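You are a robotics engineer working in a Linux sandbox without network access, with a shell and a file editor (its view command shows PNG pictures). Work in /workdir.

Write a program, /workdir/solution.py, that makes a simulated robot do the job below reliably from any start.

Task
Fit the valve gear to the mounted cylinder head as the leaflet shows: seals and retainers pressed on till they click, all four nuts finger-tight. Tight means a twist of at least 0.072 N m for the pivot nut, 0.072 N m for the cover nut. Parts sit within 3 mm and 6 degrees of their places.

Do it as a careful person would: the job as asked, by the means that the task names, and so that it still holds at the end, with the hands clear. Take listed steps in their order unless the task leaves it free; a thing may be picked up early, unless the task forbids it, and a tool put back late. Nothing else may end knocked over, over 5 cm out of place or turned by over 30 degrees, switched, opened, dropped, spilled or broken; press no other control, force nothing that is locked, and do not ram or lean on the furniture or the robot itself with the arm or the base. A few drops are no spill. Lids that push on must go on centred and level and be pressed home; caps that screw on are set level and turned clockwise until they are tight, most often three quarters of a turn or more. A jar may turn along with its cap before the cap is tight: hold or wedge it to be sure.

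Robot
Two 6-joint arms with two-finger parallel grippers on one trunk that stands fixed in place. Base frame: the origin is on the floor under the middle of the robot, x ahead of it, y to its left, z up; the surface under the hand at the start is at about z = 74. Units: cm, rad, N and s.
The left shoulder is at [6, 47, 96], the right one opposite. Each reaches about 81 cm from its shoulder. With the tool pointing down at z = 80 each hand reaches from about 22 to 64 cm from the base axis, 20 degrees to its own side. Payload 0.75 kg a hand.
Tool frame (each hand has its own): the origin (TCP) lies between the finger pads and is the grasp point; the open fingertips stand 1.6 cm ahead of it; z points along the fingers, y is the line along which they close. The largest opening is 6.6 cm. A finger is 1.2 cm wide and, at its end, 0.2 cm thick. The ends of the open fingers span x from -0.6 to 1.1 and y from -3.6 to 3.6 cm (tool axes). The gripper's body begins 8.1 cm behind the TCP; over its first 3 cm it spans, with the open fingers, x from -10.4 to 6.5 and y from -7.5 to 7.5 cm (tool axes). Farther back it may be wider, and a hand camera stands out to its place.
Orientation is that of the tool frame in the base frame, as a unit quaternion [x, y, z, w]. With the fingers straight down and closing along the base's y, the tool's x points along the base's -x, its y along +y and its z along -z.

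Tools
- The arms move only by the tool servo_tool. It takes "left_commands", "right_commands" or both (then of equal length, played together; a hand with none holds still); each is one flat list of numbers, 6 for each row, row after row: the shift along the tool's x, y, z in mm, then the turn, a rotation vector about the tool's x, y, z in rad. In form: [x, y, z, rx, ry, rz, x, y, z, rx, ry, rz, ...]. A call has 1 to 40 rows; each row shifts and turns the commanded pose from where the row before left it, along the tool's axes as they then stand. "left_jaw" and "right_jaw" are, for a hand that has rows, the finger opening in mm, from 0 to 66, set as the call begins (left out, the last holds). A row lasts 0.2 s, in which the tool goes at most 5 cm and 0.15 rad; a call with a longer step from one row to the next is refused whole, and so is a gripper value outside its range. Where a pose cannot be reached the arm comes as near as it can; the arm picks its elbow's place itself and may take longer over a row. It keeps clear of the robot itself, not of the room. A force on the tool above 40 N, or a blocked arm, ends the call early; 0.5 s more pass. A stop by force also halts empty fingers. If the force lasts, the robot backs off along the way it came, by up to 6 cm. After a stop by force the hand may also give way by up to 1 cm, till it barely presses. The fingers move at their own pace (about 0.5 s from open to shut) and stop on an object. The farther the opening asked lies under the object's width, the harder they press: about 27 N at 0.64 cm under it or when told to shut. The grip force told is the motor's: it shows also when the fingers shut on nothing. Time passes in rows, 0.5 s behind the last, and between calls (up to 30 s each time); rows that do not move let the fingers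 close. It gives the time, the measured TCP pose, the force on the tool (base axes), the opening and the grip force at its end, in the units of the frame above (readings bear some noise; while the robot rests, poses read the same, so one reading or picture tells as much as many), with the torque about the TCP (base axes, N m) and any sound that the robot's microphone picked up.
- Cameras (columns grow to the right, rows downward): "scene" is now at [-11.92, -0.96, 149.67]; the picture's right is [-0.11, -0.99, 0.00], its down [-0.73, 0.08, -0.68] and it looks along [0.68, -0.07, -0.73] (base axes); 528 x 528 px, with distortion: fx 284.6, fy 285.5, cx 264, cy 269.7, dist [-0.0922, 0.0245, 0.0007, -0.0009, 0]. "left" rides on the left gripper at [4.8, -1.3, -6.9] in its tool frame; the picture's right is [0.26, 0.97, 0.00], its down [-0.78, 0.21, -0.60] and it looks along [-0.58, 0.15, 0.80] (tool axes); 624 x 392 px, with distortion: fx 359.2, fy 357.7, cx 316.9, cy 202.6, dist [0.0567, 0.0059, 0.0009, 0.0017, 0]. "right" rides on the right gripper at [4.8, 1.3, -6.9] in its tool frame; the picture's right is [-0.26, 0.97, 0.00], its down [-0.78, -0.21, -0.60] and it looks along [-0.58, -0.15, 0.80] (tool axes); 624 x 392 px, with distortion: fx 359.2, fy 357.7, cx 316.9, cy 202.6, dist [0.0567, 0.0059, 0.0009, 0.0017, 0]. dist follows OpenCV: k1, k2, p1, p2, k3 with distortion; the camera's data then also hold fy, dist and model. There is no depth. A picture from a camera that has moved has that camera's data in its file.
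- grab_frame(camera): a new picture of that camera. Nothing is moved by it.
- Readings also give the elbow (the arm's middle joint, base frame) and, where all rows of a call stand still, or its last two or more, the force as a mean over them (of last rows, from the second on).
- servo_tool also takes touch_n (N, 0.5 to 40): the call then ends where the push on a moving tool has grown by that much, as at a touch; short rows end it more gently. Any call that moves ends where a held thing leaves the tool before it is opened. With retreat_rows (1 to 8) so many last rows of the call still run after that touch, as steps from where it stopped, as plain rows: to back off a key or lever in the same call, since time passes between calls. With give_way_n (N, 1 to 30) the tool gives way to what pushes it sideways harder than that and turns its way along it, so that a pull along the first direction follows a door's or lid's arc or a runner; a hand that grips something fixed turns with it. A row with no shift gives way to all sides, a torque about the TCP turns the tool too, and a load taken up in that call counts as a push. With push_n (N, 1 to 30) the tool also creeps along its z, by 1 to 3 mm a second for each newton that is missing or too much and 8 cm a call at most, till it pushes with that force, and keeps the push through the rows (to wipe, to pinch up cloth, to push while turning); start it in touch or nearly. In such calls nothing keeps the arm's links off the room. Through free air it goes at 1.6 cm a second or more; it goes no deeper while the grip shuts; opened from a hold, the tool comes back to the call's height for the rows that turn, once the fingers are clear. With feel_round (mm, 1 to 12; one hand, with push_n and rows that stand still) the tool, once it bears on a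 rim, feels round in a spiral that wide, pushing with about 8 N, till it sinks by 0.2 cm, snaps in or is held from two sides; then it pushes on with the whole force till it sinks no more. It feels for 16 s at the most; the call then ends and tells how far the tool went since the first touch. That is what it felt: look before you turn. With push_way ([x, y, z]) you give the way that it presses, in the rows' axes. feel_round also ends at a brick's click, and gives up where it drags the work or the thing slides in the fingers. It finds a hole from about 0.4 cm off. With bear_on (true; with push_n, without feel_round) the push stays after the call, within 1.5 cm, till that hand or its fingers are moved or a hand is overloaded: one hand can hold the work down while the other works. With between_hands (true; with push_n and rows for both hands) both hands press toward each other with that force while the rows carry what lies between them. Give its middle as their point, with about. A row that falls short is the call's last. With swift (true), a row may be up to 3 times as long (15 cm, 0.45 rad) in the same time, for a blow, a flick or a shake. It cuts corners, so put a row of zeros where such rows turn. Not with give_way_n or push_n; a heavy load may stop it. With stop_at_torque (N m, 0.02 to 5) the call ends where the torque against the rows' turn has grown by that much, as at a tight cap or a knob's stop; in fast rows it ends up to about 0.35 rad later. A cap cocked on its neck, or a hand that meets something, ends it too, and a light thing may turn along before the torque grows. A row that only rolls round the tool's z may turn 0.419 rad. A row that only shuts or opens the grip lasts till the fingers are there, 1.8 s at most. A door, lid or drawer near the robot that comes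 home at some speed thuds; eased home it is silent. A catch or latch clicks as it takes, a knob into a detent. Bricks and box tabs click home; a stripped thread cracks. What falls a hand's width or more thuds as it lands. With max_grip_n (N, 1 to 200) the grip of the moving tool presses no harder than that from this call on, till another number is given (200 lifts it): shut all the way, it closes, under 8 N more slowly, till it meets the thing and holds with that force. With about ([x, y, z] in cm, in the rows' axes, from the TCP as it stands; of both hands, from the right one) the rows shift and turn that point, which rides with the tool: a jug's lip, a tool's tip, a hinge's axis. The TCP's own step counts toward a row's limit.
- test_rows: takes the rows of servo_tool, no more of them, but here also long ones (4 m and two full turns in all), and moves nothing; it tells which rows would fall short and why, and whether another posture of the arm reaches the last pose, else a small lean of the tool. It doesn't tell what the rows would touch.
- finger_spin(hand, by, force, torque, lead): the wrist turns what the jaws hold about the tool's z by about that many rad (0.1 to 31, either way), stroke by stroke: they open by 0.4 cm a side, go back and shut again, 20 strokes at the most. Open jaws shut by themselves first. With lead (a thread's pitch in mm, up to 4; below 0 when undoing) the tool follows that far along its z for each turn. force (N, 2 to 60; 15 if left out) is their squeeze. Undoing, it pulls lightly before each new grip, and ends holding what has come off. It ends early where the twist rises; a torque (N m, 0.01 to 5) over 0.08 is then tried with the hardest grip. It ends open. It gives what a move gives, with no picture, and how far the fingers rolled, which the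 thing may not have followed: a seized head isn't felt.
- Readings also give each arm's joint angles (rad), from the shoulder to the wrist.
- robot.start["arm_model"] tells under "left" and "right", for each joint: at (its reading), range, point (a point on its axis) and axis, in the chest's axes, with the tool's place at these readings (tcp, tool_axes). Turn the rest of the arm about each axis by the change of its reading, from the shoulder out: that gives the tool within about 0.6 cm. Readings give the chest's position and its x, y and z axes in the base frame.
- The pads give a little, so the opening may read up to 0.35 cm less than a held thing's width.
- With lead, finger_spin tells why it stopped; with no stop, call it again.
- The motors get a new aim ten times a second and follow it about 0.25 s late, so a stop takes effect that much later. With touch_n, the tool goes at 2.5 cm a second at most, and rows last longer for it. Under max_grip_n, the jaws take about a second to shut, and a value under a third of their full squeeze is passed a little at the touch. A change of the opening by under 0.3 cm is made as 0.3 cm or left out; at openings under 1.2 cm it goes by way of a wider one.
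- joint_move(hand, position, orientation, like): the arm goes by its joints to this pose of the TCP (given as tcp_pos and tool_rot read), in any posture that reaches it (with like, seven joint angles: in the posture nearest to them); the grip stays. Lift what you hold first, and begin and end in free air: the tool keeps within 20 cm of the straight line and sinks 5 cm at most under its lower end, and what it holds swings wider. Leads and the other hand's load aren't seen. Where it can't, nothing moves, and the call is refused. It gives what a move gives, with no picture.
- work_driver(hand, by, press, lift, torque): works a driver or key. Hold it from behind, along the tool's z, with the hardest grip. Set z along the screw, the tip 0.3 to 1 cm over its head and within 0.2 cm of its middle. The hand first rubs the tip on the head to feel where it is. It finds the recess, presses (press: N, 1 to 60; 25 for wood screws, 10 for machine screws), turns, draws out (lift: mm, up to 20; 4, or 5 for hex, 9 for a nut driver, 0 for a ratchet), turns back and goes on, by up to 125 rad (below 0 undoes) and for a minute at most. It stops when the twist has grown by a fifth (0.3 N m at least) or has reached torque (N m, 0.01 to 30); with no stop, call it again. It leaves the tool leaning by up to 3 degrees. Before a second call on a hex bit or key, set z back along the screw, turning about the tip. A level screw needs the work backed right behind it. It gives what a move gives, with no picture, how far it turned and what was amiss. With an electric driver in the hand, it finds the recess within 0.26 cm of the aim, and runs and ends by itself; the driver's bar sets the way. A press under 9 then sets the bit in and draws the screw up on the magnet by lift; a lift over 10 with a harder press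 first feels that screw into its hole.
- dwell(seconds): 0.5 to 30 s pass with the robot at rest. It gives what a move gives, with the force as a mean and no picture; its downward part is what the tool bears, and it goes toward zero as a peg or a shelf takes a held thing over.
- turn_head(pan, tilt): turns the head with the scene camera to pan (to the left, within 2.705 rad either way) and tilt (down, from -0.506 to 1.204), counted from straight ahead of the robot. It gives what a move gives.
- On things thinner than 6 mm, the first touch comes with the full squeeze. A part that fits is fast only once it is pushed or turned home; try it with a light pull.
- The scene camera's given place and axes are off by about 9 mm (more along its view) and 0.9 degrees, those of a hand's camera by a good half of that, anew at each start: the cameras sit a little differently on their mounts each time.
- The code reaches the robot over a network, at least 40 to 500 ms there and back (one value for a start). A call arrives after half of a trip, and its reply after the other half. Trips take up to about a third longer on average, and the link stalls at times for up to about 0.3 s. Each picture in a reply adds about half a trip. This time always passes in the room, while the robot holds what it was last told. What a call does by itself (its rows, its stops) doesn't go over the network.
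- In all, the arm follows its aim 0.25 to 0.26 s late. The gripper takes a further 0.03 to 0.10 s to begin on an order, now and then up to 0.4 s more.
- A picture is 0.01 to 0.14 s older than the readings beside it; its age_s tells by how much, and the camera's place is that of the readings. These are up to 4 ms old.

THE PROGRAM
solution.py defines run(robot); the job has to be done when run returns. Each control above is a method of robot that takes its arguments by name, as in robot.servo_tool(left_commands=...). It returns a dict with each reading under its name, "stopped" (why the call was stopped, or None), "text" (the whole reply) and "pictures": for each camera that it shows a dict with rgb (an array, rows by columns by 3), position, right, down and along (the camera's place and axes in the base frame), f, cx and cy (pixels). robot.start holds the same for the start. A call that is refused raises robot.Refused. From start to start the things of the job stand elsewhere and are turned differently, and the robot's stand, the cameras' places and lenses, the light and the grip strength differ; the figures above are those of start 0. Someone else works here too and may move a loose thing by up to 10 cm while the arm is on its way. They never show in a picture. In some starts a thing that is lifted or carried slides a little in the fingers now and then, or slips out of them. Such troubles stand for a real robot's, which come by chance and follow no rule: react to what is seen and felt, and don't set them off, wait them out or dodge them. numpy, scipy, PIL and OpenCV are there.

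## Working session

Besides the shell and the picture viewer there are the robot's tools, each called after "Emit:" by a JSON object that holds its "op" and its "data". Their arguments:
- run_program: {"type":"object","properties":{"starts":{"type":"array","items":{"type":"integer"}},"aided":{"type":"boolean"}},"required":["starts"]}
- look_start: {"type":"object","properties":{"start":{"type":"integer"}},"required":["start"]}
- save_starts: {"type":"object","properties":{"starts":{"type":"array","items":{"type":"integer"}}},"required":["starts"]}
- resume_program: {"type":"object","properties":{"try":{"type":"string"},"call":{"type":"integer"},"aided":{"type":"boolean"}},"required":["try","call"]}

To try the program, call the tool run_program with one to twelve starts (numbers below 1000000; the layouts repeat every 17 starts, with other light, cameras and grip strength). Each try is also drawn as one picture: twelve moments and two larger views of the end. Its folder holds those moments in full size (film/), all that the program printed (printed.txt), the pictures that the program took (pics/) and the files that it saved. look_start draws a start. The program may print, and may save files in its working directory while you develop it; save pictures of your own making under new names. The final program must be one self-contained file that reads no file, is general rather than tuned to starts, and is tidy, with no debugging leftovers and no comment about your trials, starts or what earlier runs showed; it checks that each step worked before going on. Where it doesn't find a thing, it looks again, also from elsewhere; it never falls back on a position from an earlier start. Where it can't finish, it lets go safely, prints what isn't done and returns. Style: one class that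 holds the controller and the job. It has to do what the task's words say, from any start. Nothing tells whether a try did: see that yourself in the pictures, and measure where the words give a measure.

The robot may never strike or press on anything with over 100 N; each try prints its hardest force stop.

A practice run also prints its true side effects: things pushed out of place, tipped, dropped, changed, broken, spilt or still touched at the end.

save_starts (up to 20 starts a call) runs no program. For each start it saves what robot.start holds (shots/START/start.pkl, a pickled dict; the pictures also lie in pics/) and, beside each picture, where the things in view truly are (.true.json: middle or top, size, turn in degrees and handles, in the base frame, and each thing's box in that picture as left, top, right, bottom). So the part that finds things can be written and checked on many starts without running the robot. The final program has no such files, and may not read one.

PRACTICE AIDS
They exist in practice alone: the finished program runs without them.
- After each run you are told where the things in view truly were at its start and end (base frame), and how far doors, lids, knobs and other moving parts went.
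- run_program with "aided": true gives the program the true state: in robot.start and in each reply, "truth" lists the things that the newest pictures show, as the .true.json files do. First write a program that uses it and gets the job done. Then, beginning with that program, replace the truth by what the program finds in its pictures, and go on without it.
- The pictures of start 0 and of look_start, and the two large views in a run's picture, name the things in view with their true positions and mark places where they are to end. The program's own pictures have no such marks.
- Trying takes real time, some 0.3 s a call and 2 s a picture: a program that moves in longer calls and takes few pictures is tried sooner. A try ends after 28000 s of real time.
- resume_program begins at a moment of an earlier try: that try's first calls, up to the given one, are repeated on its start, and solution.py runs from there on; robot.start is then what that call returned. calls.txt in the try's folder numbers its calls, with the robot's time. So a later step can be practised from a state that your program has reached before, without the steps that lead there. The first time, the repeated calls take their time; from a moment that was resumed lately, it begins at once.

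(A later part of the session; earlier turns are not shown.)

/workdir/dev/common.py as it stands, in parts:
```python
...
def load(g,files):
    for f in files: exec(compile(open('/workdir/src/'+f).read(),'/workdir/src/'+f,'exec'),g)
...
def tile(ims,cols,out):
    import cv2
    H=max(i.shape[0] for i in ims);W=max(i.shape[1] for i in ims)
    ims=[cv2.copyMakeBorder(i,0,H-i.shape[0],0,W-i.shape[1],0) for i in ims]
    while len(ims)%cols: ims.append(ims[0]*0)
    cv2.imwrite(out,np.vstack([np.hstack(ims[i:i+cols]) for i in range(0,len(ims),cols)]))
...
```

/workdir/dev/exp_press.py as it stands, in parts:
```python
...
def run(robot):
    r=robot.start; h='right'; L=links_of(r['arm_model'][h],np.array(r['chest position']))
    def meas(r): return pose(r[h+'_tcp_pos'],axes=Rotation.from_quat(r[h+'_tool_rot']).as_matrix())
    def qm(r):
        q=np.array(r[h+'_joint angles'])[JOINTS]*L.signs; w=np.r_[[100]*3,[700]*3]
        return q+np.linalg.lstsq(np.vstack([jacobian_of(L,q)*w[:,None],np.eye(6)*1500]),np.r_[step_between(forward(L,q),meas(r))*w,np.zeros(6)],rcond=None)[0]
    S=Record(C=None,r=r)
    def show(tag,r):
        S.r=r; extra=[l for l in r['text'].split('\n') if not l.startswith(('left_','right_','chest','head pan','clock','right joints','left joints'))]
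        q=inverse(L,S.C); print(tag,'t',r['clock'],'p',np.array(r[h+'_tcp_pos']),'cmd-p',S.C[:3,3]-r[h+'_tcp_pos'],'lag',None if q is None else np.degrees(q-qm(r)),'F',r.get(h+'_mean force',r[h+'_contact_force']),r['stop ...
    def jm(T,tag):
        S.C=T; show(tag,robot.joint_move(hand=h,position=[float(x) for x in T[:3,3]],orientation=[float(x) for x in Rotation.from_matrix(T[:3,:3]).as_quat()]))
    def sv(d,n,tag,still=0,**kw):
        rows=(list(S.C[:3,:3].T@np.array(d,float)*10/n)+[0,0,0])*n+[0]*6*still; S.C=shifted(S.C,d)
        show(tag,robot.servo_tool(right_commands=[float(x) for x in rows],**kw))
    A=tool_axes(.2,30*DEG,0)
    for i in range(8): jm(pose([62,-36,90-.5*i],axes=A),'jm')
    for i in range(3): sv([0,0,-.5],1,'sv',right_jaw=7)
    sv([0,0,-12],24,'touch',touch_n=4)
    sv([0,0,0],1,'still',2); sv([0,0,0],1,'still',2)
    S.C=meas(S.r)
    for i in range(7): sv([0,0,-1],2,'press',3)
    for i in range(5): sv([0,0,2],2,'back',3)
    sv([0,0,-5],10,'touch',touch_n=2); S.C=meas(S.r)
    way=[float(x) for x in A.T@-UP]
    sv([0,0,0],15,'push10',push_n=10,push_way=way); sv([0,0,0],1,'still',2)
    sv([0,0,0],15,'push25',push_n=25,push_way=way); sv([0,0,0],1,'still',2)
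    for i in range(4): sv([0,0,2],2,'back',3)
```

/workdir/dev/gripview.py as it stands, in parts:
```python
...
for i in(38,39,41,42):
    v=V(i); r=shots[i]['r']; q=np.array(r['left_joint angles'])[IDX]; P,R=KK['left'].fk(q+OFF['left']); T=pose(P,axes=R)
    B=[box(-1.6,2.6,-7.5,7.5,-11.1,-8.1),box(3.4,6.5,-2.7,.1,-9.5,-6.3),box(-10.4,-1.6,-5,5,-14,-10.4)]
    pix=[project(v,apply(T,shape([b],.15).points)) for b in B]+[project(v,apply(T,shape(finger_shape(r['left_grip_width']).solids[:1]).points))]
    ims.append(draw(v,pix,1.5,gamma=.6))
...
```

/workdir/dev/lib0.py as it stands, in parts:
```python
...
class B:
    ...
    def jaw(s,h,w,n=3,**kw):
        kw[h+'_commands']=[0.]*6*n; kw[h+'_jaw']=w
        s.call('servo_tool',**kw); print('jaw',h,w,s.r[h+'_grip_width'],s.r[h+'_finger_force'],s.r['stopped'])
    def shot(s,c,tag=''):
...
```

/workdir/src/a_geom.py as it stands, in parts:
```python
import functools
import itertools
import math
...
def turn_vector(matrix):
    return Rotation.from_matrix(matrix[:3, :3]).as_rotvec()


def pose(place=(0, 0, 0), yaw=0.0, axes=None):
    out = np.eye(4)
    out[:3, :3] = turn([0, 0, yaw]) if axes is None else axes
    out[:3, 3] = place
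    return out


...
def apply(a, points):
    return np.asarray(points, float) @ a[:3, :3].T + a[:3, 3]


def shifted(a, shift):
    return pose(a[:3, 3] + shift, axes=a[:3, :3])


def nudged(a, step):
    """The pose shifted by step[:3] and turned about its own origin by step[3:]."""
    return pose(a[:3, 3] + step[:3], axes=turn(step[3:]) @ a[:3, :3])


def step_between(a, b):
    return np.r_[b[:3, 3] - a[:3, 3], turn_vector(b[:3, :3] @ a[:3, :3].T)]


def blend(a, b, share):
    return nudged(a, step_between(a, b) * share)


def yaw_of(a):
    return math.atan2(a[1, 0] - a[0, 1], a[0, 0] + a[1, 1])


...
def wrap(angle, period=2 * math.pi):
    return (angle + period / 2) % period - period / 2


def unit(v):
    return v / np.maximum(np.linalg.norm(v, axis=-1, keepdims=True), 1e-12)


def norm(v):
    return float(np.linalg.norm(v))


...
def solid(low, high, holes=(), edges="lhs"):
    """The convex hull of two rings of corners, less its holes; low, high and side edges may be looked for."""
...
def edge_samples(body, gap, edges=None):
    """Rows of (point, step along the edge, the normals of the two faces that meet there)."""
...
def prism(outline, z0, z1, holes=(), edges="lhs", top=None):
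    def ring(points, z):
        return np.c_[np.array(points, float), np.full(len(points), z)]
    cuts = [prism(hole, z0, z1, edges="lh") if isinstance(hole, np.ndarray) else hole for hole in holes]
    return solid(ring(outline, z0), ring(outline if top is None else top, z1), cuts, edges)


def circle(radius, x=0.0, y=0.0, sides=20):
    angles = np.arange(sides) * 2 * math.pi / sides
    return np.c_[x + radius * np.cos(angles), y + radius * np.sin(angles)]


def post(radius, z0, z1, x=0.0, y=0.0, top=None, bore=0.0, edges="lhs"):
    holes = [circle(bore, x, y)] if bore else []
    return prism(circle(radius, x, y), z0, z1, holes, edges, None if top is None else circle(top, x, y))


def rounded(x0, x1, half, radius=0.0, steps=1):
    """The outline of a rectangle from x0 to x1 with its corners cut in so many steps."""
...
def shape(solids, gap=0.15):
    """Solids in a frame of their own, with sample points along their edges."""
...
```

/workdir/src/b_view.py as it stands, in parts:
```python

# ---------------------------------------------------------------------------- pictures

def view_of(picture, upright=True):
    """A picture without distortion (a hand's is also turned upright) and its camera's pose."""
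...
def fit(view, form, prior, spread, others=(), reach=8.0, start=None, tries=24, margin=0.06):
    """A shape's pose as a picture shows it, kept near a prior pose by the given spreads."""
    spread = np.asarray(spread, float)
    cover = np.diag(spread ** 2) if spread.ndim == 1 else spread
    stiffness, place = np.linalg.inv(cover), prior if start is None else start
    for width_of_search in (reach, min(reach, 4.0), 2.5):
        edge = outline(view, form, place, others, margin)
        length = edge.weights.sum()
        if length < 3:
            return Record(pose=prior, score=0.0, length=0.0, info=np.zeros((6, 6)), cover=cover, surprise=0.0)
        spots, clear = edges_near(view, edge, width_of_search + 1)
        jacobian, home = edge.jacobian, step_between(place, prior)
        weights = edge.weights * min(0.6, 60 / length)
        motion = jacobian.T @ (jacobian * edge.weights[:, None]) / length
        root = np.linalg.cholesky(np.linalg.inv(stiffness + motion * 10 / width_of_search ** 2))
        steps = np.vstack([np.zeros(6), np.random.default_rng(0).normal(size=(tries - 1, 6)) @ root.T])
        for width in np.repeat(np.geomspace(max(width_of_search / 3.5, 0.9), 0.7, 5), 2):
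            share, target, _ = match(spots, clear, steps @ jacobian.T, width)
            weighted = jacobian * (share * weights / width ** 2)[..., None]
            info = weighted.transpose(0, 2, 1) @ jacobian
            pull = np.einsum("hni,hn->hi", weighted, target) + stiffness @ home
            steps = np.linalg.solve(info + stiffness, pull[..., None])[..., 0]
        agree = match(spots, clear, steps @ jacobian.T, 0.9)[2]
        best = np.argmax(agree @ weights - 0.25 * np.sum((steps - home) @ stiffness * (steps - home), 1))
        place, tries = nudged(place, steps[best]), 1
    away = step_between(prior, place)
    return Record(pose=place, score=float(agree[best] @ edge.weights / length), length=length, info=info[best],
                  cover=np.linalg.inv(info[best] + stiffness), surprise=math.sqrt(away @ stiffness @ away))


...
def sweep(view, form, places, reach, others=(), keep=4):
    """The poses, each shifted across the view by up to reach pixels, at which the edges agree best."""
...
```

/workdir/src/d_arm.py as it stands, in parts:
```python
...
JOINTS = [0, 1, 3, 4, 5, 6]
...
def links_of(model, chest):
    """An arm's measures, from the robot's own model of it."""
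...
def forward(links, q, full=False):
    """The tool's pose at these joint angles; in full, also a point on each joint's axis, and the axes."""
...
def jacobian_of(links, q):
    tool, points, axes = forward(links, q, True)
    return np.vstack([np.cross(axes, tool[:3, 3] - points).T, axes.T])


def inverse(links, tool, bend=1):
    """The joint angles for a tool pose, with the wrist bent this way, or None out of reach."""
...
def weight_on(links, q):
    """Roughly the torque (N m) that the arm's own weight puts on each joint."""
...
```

View /workdir/dev/a.png

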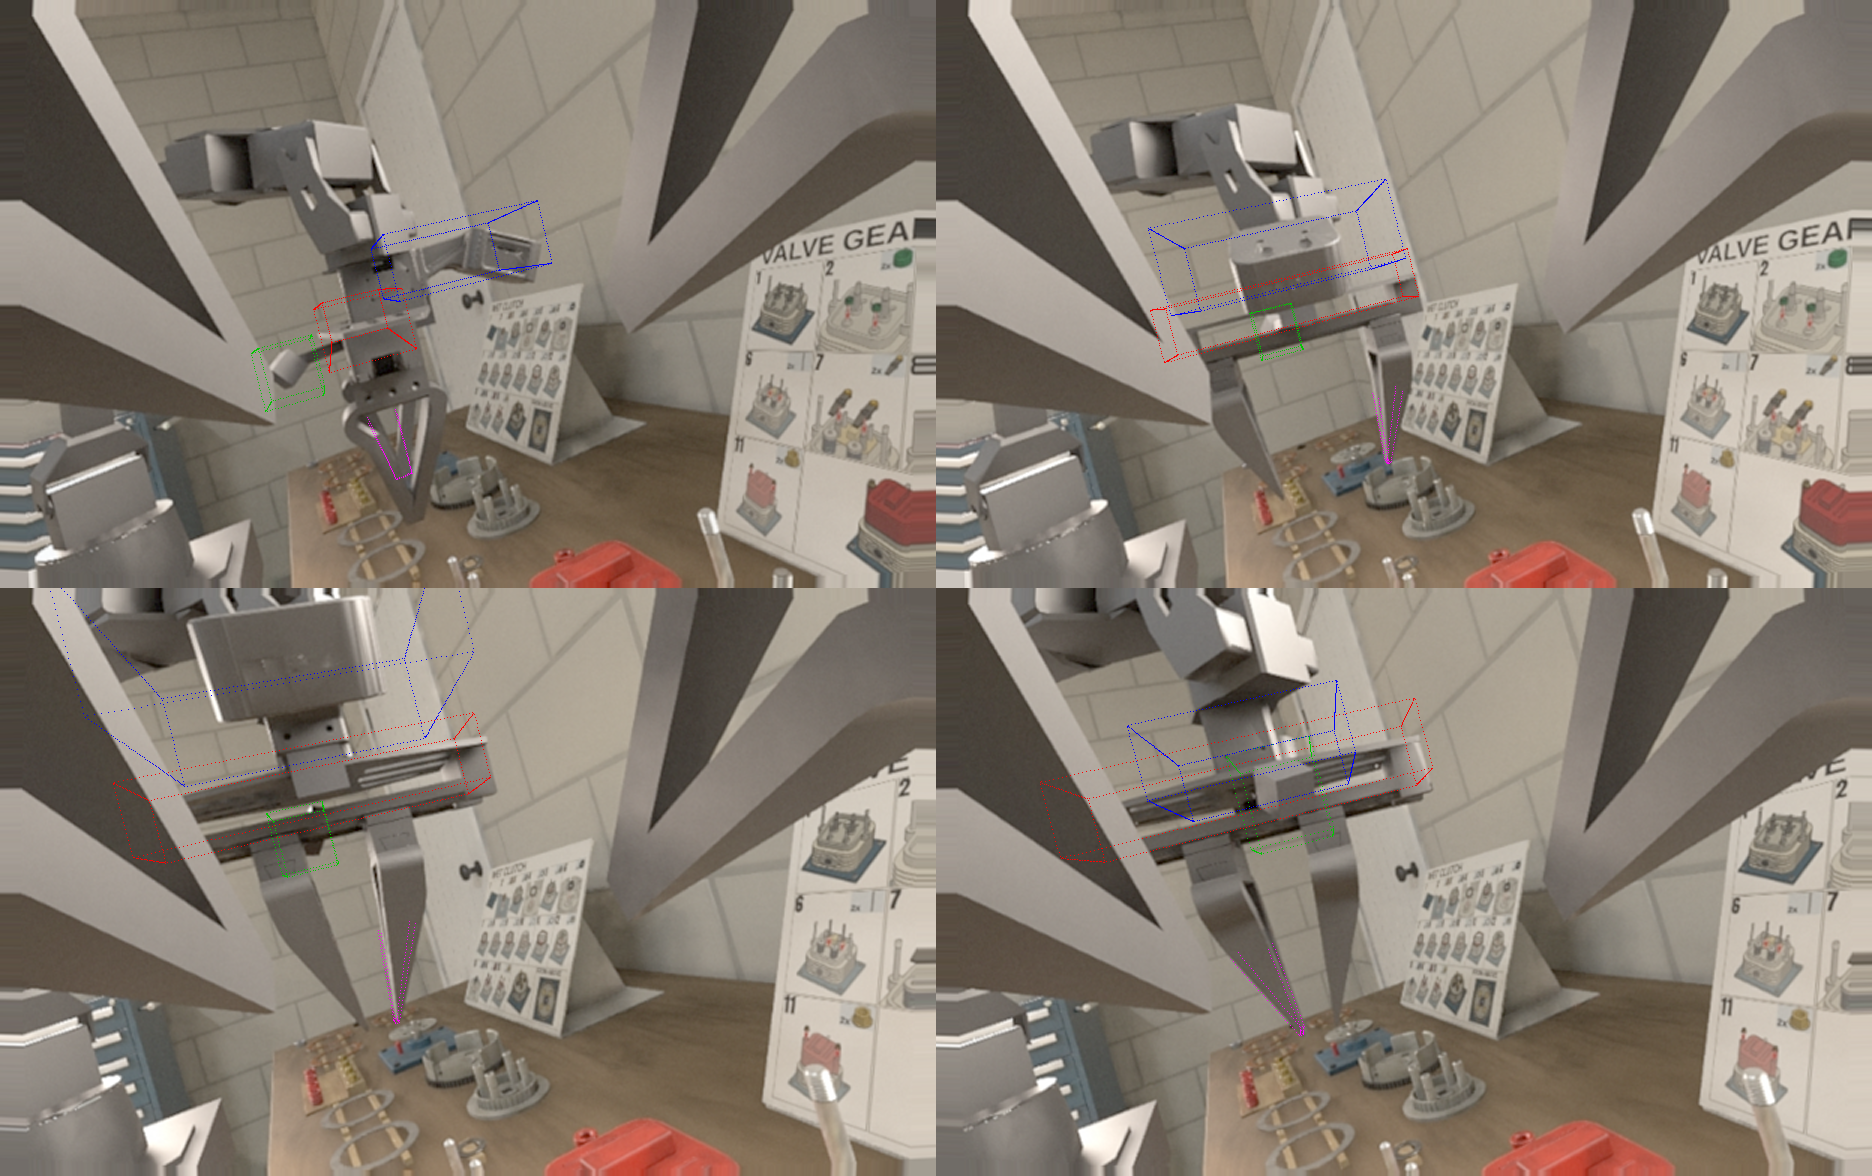

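```bash
cd /workdir && cat > src/c_parts.py <<'EOF'


# ------------------------------------------------------------ the hand, the head, the parts

def box(x0, x1, half, z0, z1, y=0.0, edges="lhs"):
    return prism(rounded(x0, x1, half) + [0, y], z0, z1, edges=edges)


def slab(first, second, edges="lhs"):
    """A bar along x between two cross sections, each (x, half width, bottom, top)."""
    return solid(*([(x, w, z0), (x, -w, z0), (x, -w, z1), (x, w, z1)] for x, w, z0, z1 in (first, second)), edges=edges)


@functools.lru_cache(maxsize=200)
def fingers_form(opening, whole=False):
    """The fingers at an opening, in the tool's frame; whole, with the rest of the hand."""
    sections = [(1.6, -0.56, 0.56, 0.0, 0.16), (-2.6, -0.58, 1.43, 0.4, 2.0), (-4.3, -1.1, 2.5, 0.45, 3.0),
                (-8.1, -1.5, 2.5, 0.45, 3.2)]
    solids = []
    for side in (1, -1):
        rings = [[(x, side * (opening / 2 + y), z) for x, y in ((x0, y0), (x1, y0), (x1, y1), (x0, y1))]
                 for z, x0, x1, y0, y1 in sections]
        solids += [solid(rings[k], rings[k + 1], edges="" if k else "ls") for k in range(3)]
    if whole:
        solids += [box(-1.8, 2.6, 7.5, -11.1, -8.1), box(2.6, 6.5, 2.6, -9.5, -6.2), box(-10.4, -1.8, 3.5, -14.5, -10.2),
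                   box(-3.2, 3.2, 3.5, -22, -11.1)]
    return shape(solids, 0.12)


def head_form():
    """The cylinder head; x points to its back, and its origin lies on the table under the cover studs."""
    wall = rounded(-5.01, 5.01, 5.11, 2.02, 3)
    solids = [box(-6.05, 6.85, 7.45, 0, 0.95), prism(rounded(-5.61, 5.83, 6.11, 2.43, 3), 0.95, 7.27, edges="h"),
              prism(wall, 7.7, 8.3, [post(0.42, 7.7, 8.3, 2.8, y, edges="h") for y in (2.2, -2.2)], edges="l"),
              prism(wall, 8.3, 9.3, [rounded(-4.39, 4.39, 4.49, 1.46, 3)], edges="hs"), post(0.84, 8.3, 9.3, 2.4)]
    for side in (1, -1):
        solids += [post(0.9, 7.7, 9.3, 0, 5.7 * side), post(0.8, 8.3, 8.6, -2.3, 2.2 * side),
                   post(0.85, 8.3, 9.3, 0.4, 2.2 * side), post(0.52, 9.3, 12.14, 0.4, 2.2 * side),
                   post(0.32, 8.6, 11.06, -2.3, 2.2 * side), post(0.36, 9.3, 15.0, 0, 5.7 * side, edges="ls")]
        for x, y, radius, low, high, top in ((0, 5.7, 0.39, 15.0, 16.0, 0.31), (0.4, 2.2, 0.38, 12.14, 14.0, 0.3),
                                             (-2.3, 2.2, 0.26, 11.06, 12.3, 0.18)):
            solids += [post(radius, low, high - 0.1, x, y * side, edges="s"),
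                       post(radius, high - 0.1, high, x, y * side, top, edges="hs")]
        solids += [prism(circle(0.55, x, 6.5 * side, 6), 0.95, 1.33) for x in (-5.07, 5.92)]
    return shape(solids, 0.2)


def part_forms():
    """Each part stands on its origin, turned as it goes on the head."""
    holes = [circle(radius, x, y) for y in (2.2, -2.2) for radius, x in ((0.586, 0), (0.352, 2.4))]
    rim, pipe = rounded(-5.0, 5.0, 5.1, 2.0, 3), circle(0.4, 0, 6.28, 12)
    return {
        "seal": shape([post(0.65, 0, 0.9, bore=0.345)]),
        "spring": shape([post(1.15, 0, 3.0, bore=0.85)]),
        "retainer": shape([post(1.2, 0.45, 0.9, bore=0.3), post(0.8, 0, 0.45, bore=0.3)]),
        "plate": shape([prism(rounded(-1.05, 3.27, 3.3, 0.8), 0, 0.2, holes, "hs"), box(0.44, 2.77, 0.67, 0.2, 1.55)], 0.12),
        "rod": shape([post(0.3, 0.2, 10.7, edges="s"), post(0.3, 10.7, 10.9, top=0.12, edges="hs"),
                      post(0.12, 0, 0.2, top=0.3, edges="ls")], 0.2),
        "rocker": shape([post(0.85, 0, 0.89, bore=0.52), post(0.715, 0, 0.745, 2.4),
                         slab((-0.5, 0.67, 0.25, 0.86), (-3.21, 0.4, 0.26, 0.735), "hs"),
                         slab((0.5, 0.66, 0.25, 0.86), (2.4, 0.6, 0.38, 0.78), "s"),
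                         post(0.715, 0.745, 1.0, 2.4, top=0.46, edges="hs")], 0.1),
        "pivot nut": shape([prism(circle(0.81, sides=6), 0, 1.2, [circle(0.405)])], 0.1),
        "gasket": shape([prism(rim, 0, 0.2, [rounded(-4.315, 4.315, 4.42, 1.37, 3)])]
                        + [post(0.89, 0, 0.2, 0, y, bore=0.455) for y in (5.7, -5.7)], 0.2),
        "cover": shape([prism(rim, 0, 5.17), prism(rim, 5.17, 5.59, edges="hs", top=rounded(-4.54, 4.54, 4.63, 1.55, 3)),
                        box(-2.87, 2.87, 0.89, 5.59, 7.0),
                        solid(np.c_[np.full(12, 2.87), pipe], np.c_[np.full(12, 4.3), pipe], edges="hs")]
                       + [post(0.9, 0, 5.5, 0, y, bore=0.42) for y in (5.7, -5.7)], 0.2),
        "cover nut": shape([prism(circle(0.755, sides=6), 0.12, 1.0, [circle(0.405)]), post(0.9, 0, 0.12, bore=0.405)], 0.1),
        "stand": shape([box(-1.5, 1.5, 4.0, 0, 3.0)], 0.2),
        "head": head_form()}


def cloud_of(form, gap=0.3):
    """Points all over a shape's sides and tops, for keeping the hand clear of it."""
    points = []
    for body in form.solids:
        step = gap * (1.6 if body.radius > 6 else 1)
        points += [row[:3] for row in edge_samples(body, gap, "lh")]
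        after_low, after_high, lid = np.roll(body.low, -1, 0), np.roll(body.high, -1, 0), body.high.mean(0)
        for a, b, c, d in zip(body.low, after_low, body.high, after_high):
            across = np.linspace(0, 1, int(norm(b - a) / step) + 1, endpoint=False)[:, None]
            low, high = a + (b - a) * across, c + (d - c) * across
            side = [low + (high - low) * share for share in np.linspace(0, 1, int(norm(c - a) / step) + 2)]
            top = [high + (lid - high) * share for share in np.linspace(0, 1, int(norm(lid - c) / step) + 2)]
            spots = np.vstack(side + top)
            for hole in body.holes:
                spots = spots[(spots @ hole.normals[:-2].T - hole.offsets[:-2]).max(1) > 0]
            points += list(spots)
    points = np.array(points)
    return points[np.unique(np.round(points / (0.6 * gap)), axis=0, return_index=True)[1]]
EOF
sed -i 's/^import itertools/import functools\nimport itertools/' src/a_geom.py
python - <<'EOF'
import sys,time; sys.path.insert(0,'/workdir/dev')
from common import *
load(globals(),['a_geom.py','b_view.py','c_parts.py','d_arm.py'])
t=time.time(); F=part_forms(); print(time.time()-t)
for k,f in F.items(): print(k,len(f.points),len(cloud_of(f)))
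print(time.time()-t)
t=time.time(); fingers_form(1.3,True); print(time.time()-t)
EOF
```

```text
0.16724562644958496
seal 200 156
spring 600 532
retainer 400 328
plate 594 1039
rod 1140 612
rocker 950 602
pivot nut 208 166
gasket 1000 804
cover 2634 4628
cover nut 370 219
stand 280 1489
head 6300 10088
0.30750298500061035
0.030226469039916992
```

```bash
cd /workdir && cat >> src/d_arm.py <<'EOF'


def carried_to(point, origin):
    """How a small shift and turn about the origin moves a pose that lies at the point."""
    out = np.eye(6)
    out[:3, 3:] = np.cross(np.eye(3), point - origin).T
    return out


def spread_along(axes, spread):
    """The covariance, in base axes, of shifts and turns with these spreads along the given axes."""
    both = np.kron(np.eye(2), axes[:3, :3]) * spread
    return both @ both.T
EOF
cat > src/e_drive.py <<'EOF'


# ----------------------------------------------------------------------------- the job

# A joint trails its command by bias + way * play + load * sag + way * |load| * drag (degrees, N m).
LAG = np.array([[0, 0.14, 0, 0], [0, 0.45, -0.13, 0.06], [0, 0.42, -0.05, 0], [0, 0.15, -0.6, 0], [0, 0.2, -0.3, 0],
                [0, 0.12, 0, 0]]) * DEG
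LAG_SPREAD = np.array([[0.1, 0.05, 0, 0], [0.4, 0.25, 0.04, 0.03], [0.3, 0.2, 0.06, 0.02], [0.15, 0.05, 0.3, 0],
                       [0.2, 0.08, 0.3, 0], [0.2, 0.05, 0, 0]]) * DEG
LAG_NOISE = np.array([0.06, 0.1, 0.13, 0.12, 0.13, 0.14]) * DEG
GIVE = np.array([0.33, 0.33, 0.3, 0.6, 0.55, 1.0]) * DEG

# What the readings miss: six joint offsets, three joints' bending, the base's place, the hand's seat.
ERROR_SPREAD = np.r_[np.array([1.2, 1.2, 1.5, 4, 4, 5, 0.05, 0.1, 0.3]) * DEG, [0.15] * 3, [0.08] * 3, [0.3 * DEG] * 3]
BENDING = [1, 2, 4]


class Trouble(Exception):
    pass


class ValveGearJob:
    """Drives both arms by their cameras and fits the valve gear, part by part."""

    def __init__(self, robot):
        self.robot, self.reply, self.sounds = robot, robot.start, []
        self.forms = part_forms()
        self.clouds = {name: cloud_of(form) for name, form in self.forms.items()}
        self.things, self.sightings, self.head = [], [], None
        self.arms = [self.new_arm(name, 18 * k) for k, name in enumerate(("left", "right"))]
        self.belief = np.diag(np.tile(ERROR_SPREAD, 2) ** 2)
        self.take_in(robot.start)

    def new_arm(self, name, first):
        start = self.robot.start
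        links = links_of(start["arm_model"][name], np.array(start["chest position"]))
        mount = inv(self.read_pose(start, name)) @ view_of(start["pictures"][name]).read
        return Record(name=name, links=links, side=np.sign(links.shoulder[1]), mount=mount, error=np.zeros(18),
                      slots=np.arange(first, first + 18), lag=LAG.copy(), lag_cover=[np.diag(s ** 2) for s in LAG_SPREAD],
                      aim=None, way=np.zeros(6), synced=False, holds=None, parked=False)

    # ------------------------------------------------------------------------ readings

    @staticmethod
    def read_pose(reply, name):
        return pose(reply[name + "_tcp_pos"], axes=Rotation.from_quat(reply[name + "_tool_rot"]).as_matrix())

    def call(self, control, **arguments):
        reply = getattr(self.robot, control)(**arguments)
        self.take_in(reply)
        return reply

    def take_in(self, reply):
        self.reply = reply
        self.sounds += [word for word in ("click", "thud", "crack") if word in reply["text"]]
        weights = np.repeat([100, 700], 3)
        for arm in self.arms:
            q = np.array(reply[arm.name + "_joint angles"])[JOINTS] * arm.links.signs
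            miss = step_between(forward(arm.links, q), self.read_pose(reply, arm.name)) * weights
            rates = jacobian_of(arm.links, q) * weights[:, None]
            arm.q = q + np.linalg.solve(rates.T @ rates + np.eye(6) * 1500 ** 2, rates.T @ miss)
            arm.opening, arm.squeeze = reply[arm.name + "_grip_width"], reply[arm.name + "_finger_force"]
            arm.force = np.array(reply.get(arm.name + "_mean force", reply[arm.name + "_contact_force"]))

    # ------------------------------------------------------------- where the hands truly are

    @staticmethod
    def joint_error(arm, q):
        error = arm.error[:6].copy()
        error[BENDING] += arm.error[6:9] * weight_on(arm.links, q)[BENDING]
        return error

    def tool(self, arm, q=None):
        q = arm.q if q is None else q
        place = shifted(forward(arm.links, q + self.joint_error(arm, q)), arm.error[9:12])
        return place @ nudged(np.eye(4), arm.error[12:])

    def joints_for(self, arm, tool):
        """The joint readings at which the tool truly has this pose, or None if there are none."""
        q = inverse(arm.links, shifted(tool @ inv(nudged(np.eye(4), arm.error[12:])), -arm.error[9:12]))
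        if q is not None:
            q = wrap(q - self.joint_error(arm, q - arm.error[:6]))
            if np.all((q > arm.links.limits[:, 0] + 0.02) & (q < arm.links.limits[:, 1] - 0.02)) and q[2] > 0.33:
                return q
        return None

    def error_rates(self, arm, q, point):
        """How a pose seen at this point moves with each of the arm's errors."""
        tool, points, axes = forward(arm.links, q + self.joint_error(arm, q), True)
        joints = np.vstack([np.cross(axes, point - points).T, axes.T])
        return np.c_[joints, (joints * weight_on(arm.links, q))[:, BENDING], np.eye(6)[:, :3],
                     carried_to(point, tool[:3, 3]) @ np.kron(np.eye(2), tool[:3, :3])]

    # ------------------------------------------------------------------------- motion

    @staticmethod
    def lag_terms(arm, q, way):
        load = weight_on(arm.links, q)
        return np.c_[np.ones(6), way, load, way * np.abs(load)]

    def lag_at(self, arm, q, way):
        return np.sum(arm.lag * self.lag_terms(arm, q, way), 1)

    def learn_lag(self, arm, distance):
        """After a move through free air, updates how far each joint trails its command."""
        terms = self.lag_terms(arm, arm.q, arm.way)
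        for j, cover in enumerate(arm.lag_cover):
            cover[0, 0] += (LAG_NOISE[j] * (0.25 + 0.04 * min(distance, 25))) ** 2
            if abs(arm.way[j]) > 0.95:
                gain = cover @ terms[j] / (terms[j] @ cover @ terms[j] + LAG_NOISE[j] ** 2)
                arm.lag[j] += gain * np.clip(arm.aim[j] - arm.q[j] - arm.lag[j] @ terms[j], -1.5 * DEG, 1.5 * DEG)
                cover -= np.outer(gain, terms[j] @ cover)
        arm.lag[:, 1] = arm.lag[:, 1].clip(0.3 * LAG[:, 1], 2.5 * LAG[:, 1])

    def sync(self, arm, q=None):
        """Commands the arm by an absolute pose, so that its command is known exactly again."""
        q = arm.q + self.lag_at(arm, arm.q, np.zeros(6)) if q is None else q
        place = forward(arm.links, q)
        self.call("joint_move", hand=arm.name, position=place[:3, 3].tolist(),
                  orientation=Rotation.from_matrix(place[:3, :3]).as_quat().tolist(),
                  like=np.insert(q * arm.links.signs, 2, 0).tolist())
        arm.aim, arm.synced = q, True

    def send(self, arm, aims, opening=None, **options):
        """Plays joint commands, a row each; tells whether they ran through."""
        rows, here = [], forward(arm.links, arm.aim)
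        for aim in aims:
            start, goal = here, forward(arm.links, aim)
            step = step_between(start, goal)
            count = int(max(norm(step[:3]) / 4.8, norm(step[3:]) / 0.145)) + 1
            for k in range(count):
                there = nudged(start, step * (k + 1) / count)
                rows.append([*(inv(here) @ there)[:3, 3] * 10, *turn_vector(inv(here) @ there)])
                here = there
        if opening is not None:
            options[arm.name + "_jaw"] = float(np.clip(opening * 10, 0, 66))
        arm.aim, arm.parked = aims[-1], False
        for first in range(0, len(rows), 40):
            reply = self.call("servo_tool", **{arm.name + "_commands": np.ravel(rows[first:first + 40]).tolist()}, **options)
            if reply["stopped"] or "commanded pose" in reply["text"]:
                arm.aim, arm.synced = arm.q.copy(), False
                for cover, noise in zip(arm.lag_cover, LAG_NOISE):
                    cover[0, 0] += (4 * noise) ** 2
                return False
        return True

    def glide(self, arm, path, speed=4.0, free=True, push=None, **options):
        """Moves through joint waypoints, leading each joint by its lag; speed is in cm a row."""
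        path = np.array([arm.q, *path])
        poses = [forward(arm.links, q) for q in path]
        steps = np.array([step_between(a, b) for a, b in zip(poses, poses[1:])])
        lengths = np.max([np.linalg.norm(steps[:, :3], axis=1), np.linalg.norm(steps[:, 3:], axis=1) * 28,
                          np.abs(np.diff(path, axis=0)).max(1) * 24], 0)
        marks = np.r_[0, np.cumsum(lengths + 1e-9)]
        count = int(marks[-1] / speed + (2.5 if marks[-1] > 2 * speed else 1.0))
        pace = np.minimum(np.minimum(np.arange(count) + 0.6, count - np.arange(count) - 0.4), 2)
        middle, edge = self.lag_at(arm, arm.q, np.zeros(6)), self.lag_at(arm, arm.q, np.ones(6))
        way, last, aims = ((arm.aim - arm.q - middle) / (edge - middle)).clip(-1, 1), arm.q, []
        for mark in np.cumsum(pace) / pace.sum() * marks[-1]:
            q = np.array([np.interp(mark, marks, column) for column in path.T])
            way, last = (way + (q - last) / (0.2 * LAG_NOISE)).clip(-1, 1), q
            aims.append(q + self.lag_at(arm, q, way))
            if push is not None:
                aims[-1] += GIVE * (jacobian_of(arm.links, q)[:3].T @ push) / 100
        arm.way = way
        done = self.send(arm, aims, **options)
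        if done and free and push is None:
            self.learn_lag(arm, marks[-1])
        return done

    def line(self, arm, goals, start=None):
        """Joint waypoints along straight lines through the tool poses, or None if they leave the reach."""
        here, path = self.tool(arm) if start is None else start, []
        for goal in goals:
            step = step_between(here, goal)
            count = int(max(norm(step[:3]) / 1.0, norm(step[3:]) / 0.1)) + 1
            path += [self.joints_for(arm, blend(here, goal, (k + 1) / count)) for k in range(count)]
            here = goal
        if any(q is None for q in path) or np.abs(np.diff([path[0], *path], axis=0)).max() > 0.8:
            return None
        return path

    def slide(self, arm, *goals, speed=1.5, **options):
        path = self.line(arm, goals)
        if path is None:
            raise Trouble("a pose is out of reach")
        return self.glide(arm, path, speed, **options)

    def settle(self, arm, goal, across=0.04, height=0.1, point=(0, 0, 1.4), turned=0.6 * DEG, tries=6):
        """Corrects the tool till a point that rides with it lies where the goal has it."""
        for _ in range(tries):
            here = self.tool(arm)
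            miss = apply(goal, point) - apply(here, point)
            if norm(miss[:2]) < across and abs(miss[2]) < height and norm(step_between(here, goal)[3:]) < turned:
                return True
            self.slide(arm, goal, speed=0.6)
        return False

    def grip(self, arm, opening, rows=3, **options):
        return self.send(arm, [arm.aim] * rows, opening, **options)
EOF
cat > src/f_see.py <<'EOF'

    # ------------------------------------------------------------------------- seeing

    def look(self, arm):
        view = view_of(self.robot.grab_frame(camera=arm.name)["pictures"][arm.name])
        view.arm, view.q, view.opening = arm, arm.q.copy(), arm.opening
        view.held = [(fingers_form(round(arm.opening, 2)), inv(arm.mount))]
        view.pose = self.tool(arm) @ arm.mount
        return view

    def find_mount(self, arm, views):
        """Finds the camera's place on the hand from the fingertips' outlines."""
        info, pull = np.diag(1 / np.repeat([0.5, 0.5 * DEG], 3) ** 2), np.zeros(6)
        for view in views:
            seen = Record(**{**vars(view), "pose": arm.mount, "held": []})
            form, spread = fingers_form(round(view.opening, 2)), np.repeat([0.5, 0.6 * DEG], 3)
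            starts = sweep(seen, form, [pose([0, 0, z]) for z in np.linspace(-0.9, 0.9, 7)], 60, keep=6)
            best = max((fit(seen, form, np.eye(4), spread, start=start) for start in starts), key=lambda f: f.score)
            if best.score > 0.35:
                info, pull = info + best.info, pull + best.info @ step_between(np.eye(4), best.measured)
        if not pull.any():
            raise Trouble(f"the {arm.name} camera does not show its fingers")
        arm.mount = inv(nudged(np.eye(4), np.linalg.solve(info, pull))) @ arm.mount
        for view in views:
            view.held = [(view.held[0][0], inv(arm.mount))]
            view.pose = self.tool(arm, view.q) @ arm.mount

    def new_thing(self, name, place, doubt=2.0):
        """A thing that stands on the table about here."""
        loose = name == "gasket"
        turned = 1e-3 if PERIOD[name] == 0 else 0.15
        spread = np.array([doubt, doubt, 0.4 if loose else 0.01, *[0.08 if loose else 0.001] * 2, turned])
        return Record(name=name, form=self.forms[name], pose=place, rest=place, spread=spread, slots=None, seat=None,
                      misses=0)

    def sight_noise(self, view, thing):
        """What the arm's play and a picture's blur add to a sighting, as a covariance."""
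        eye, point = view.pose[:3, 3], thing.pose[:3, 3]
        rates = carried_to(point, self.tool(view.arm, view.q)[:3, 3]) * np.repeat([0.035, 0.1 * DEG], 3)
        ray, pixel = point - eye, norm(point - eye) / (view.f * thing.form.radius)
        depth = np.r_[ray * 0.5 * pixel, 0, 0, 0]
        return rates @ rates.T + np.outer(depth, depth) + np.diag(np.repeat([0, pixel], 3) ** 2)

    def doubt_of(self, view, thing):
        """The covariance of the pose at which this view should show the thing."""
        rates = self.error_rates(view.arm, view.q, thing.pose[:3, 3])
        if thing.slots is None:
            cover = rates @ self.belief[np.ix_(view.arm.slots, view.arm.slots)] @ rates.T + np.diag(thing.spread ** 2)
        else:
            slots, rates = np.r_[view.arm.slots, thing.slots], np.c_[rates, -np.eye(6)]
            cover = rates @ self.belief[np.ix_(slots, slots)] @ rates.T
        return 2 * (cover + self.sight_noise(view, thing))

    def blockers(self, view, thing):
        """The things that may stand between the camera and this one."""
        eye, middle = view.pose[:3, 3], apply(thing.pose, thing.form.centre)
        out = []
        for other in self.things:
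            to = apply(other.pose, other.form.centre) - eye
            along = np.clip(to @ unit(middle - eye), 0, norm(middle - eye))
            if other is not thing and norm(to - unit(middle - eye) * along) < other.form.radius + thing.form.radius:
                out.append((other.form, other.pose))
        return out

    def search(self, view, thing, cover, yaws=(0.0,)):
        """The best fit of a thing's shape within its doubt."""
        ray = apply(thing.pose, thing.form.centre) - view.pose[:3, 3]
        flat, size = np.eye(3) - np.outer(unit(ray), unit(ray)), thing.form.radius * view.f / norm(ray)
        across = math.sqrt(np.linalg.eigvalsh(flat @ cover[:3, :3] @ flat)[-1]) * view.f / norm(ray)
        depth = math.sqrt(unit(ray) @ cover[:3, :3] @ unit(ray))
        others, starts = self.blockers(view, thing), [thing.pose]
        if across > 4 or len(yaws) > 1:
            shares = (0, -0.8, 0.8, -1.6, 1.6) if depth / norm(ray) * size > 2.5 else (0,)
            places = [nudged(thing.pose, np.r_[unit(ray) * depth * share, 0, 0, yaw]) for share in shares for yaw in yaws]
            starts = sweep(view, thing.form, places, min(2.5 * across + 4, 110), others, keep=4 + len(yaws) // 3)
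        fits = [fit(view, thing.form, nudged(thing.pose, np.r_[np.zeros(5), yaw_of(start @ inv(thing.pose)) * (len(yaws) > 1)]),
                    cover, others, reach=min(8.0, 3 + 2 * across), start=start) for start in starts]
        return max(fits, key=lambda f: f.score * min(f.length, 12) / 12 - 0.004 * f.surprise ** 2)

    def sight(self, view, thing, least=0.42, yaws=(0.0,)):
        """Looks for a thing where it is believed to be; a sighting corrects it and the arm's errors."""
        view.pose = self.tool(view.arm, view.q) @ view.arm.mount
        found = self.search(view, thing, self.doubt_of(view, thing), yaws)
        if found.score < least or found.length < 8 or found.surprise > 5:
            return None
        self.record(view, thing, found)
        return found

    def record(self, view, thing, found):
        noise = self.sight_noise(view, thing) + np.diag([0, 0, 0, 0, 0, PERIOD[thing.name] == 0]) + np.eye(6) * 1e-9
        weight = found.info - found.info @ np.linalg.solve(found.info + np.linalg.inv(noise), found.info)
        if thing.slots is None:
            thing.pose = thing.rest = pose([*found.pose[:2, 3], thing.rest[2, 3]], yaw_of(found.pose))
            thing.spread = np.r_[5, 5, thing.spread[2:]]
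        relative = inv(view.pose) @ found.pose
        self.sightings.append(Record(arm=view.arm, q=view.q, thing=thing, weight=weight,
                                     relative=inv(view.pose) @ found.measured))
        self.calibrate()
        view.pose = self.tool(view.arm, view.q) @ view.arm.mount
        found.pose = view.pose @ relative

    def calibrate(self):
        """Solves for the arms' errors and the things' poses that explain all sightings best."""
        things = list({id(s.thing): s.thing for s in self.sightings}.values())
        for k, thing in enumerate(things):
            thing.slots = np.arange(6) + 36 + 6 * k
        stiffness = 1 / np.concatenate([ERROR_SPREAD, ERROR_SPREAD] + [thing.spread for thing in things]) ** 2
        for _ in range(6):
            info = np.diag(stiffness)
            pull = -stiffness * np.concatenate([arm.error for arm in self.arms]
                                               + [step_between(thing.rest, thing.pose) for thing in things])
            for s in self.sightings:
                seen = self.tool(s.arm, s.q) @ s.arm.mount @ s.relative
                miss = step_between(s.thing.pose, seen)
                miss[5] = wrap(miss[5], PERIOD[s.thing.name] or 1e-3)
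                slots, rates = np.r_[s.arm.slots, s.thing.slots], np.c_[self.error_rates(s.arm, s.q, seen[:3, 3]), -np.eye(6)]
                s.misfit = math.sqrt(max(miss @ s.weight @ miss, 0))
                weighted = rates.T @ s.weight * min(1, 4 / (s.misfit + 1e-9))
                info[np.ix_(slots, slots)] += weighted @ rates
                pull[slots] -= weighted @ miss
            self.belief = np.linalg.inv(info)
            step = self.belief @ pull
            for arm in self.arms:
                arm.error = arm.error + step[arm.slots]
            for thing in things:
                thing.pose = nudged(thing.pose, step[thing.slots])
            if step @ info @ step < 1:
                break
EOF
python - <<'EOF'
import re
p='/workdir/src/b_view.py'; s=open(p).read()
s=s.replace("return Record(pose=prior, score=0.0, length=0.0, info=np.zeros((6, 6)), cover=cover, surprise=0.0)","return Record(pose=prior, measured=prior, score=0.0, length=0.0, info=np.zeros((6, 6)), surprise=0.0)")
s=s.replace("""    return Record(pose=place, score=float(agree[best] @ edge.weights / length), length=length, info=info[best],
                  cover=np.linalg.inv(info[best] + stiffness), surprise=math.sqrt(away @ stiffness @ away))""","""    unbiased = nudged(place, np.linalg.solve(info[best] + 0.3 * stiffness, stiffness @ away))
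    return Record(pose=place, measured=unbiased, score=float(agree[best] @ edge.weights / length), length=length,
                  info=info[best], surprise=math.sqrt(away @ stiffness @ away))""")
open(p,'w').write(s)
p='/workdir/src/c_parts.py'; s=open(p).read()
s+='''

# The turn after which a thing looks the same; 0 for a round one.
PERIOD = {"seal": 0, "spring": 0, "retainer": 0, "rod": 0, "pivot nut": math.pi / 3, "cover nut": math.pi / 3,
          "gasket": math.pi, "stand": math.pi, "plate": 2 * math.pi, "rocker": 2 * math.pi, "cover": 2 * math.pi,
          "head": 2 * math.pi}
'''
open(p,'w').write(s)
EOF
```

```text
(no output)
```

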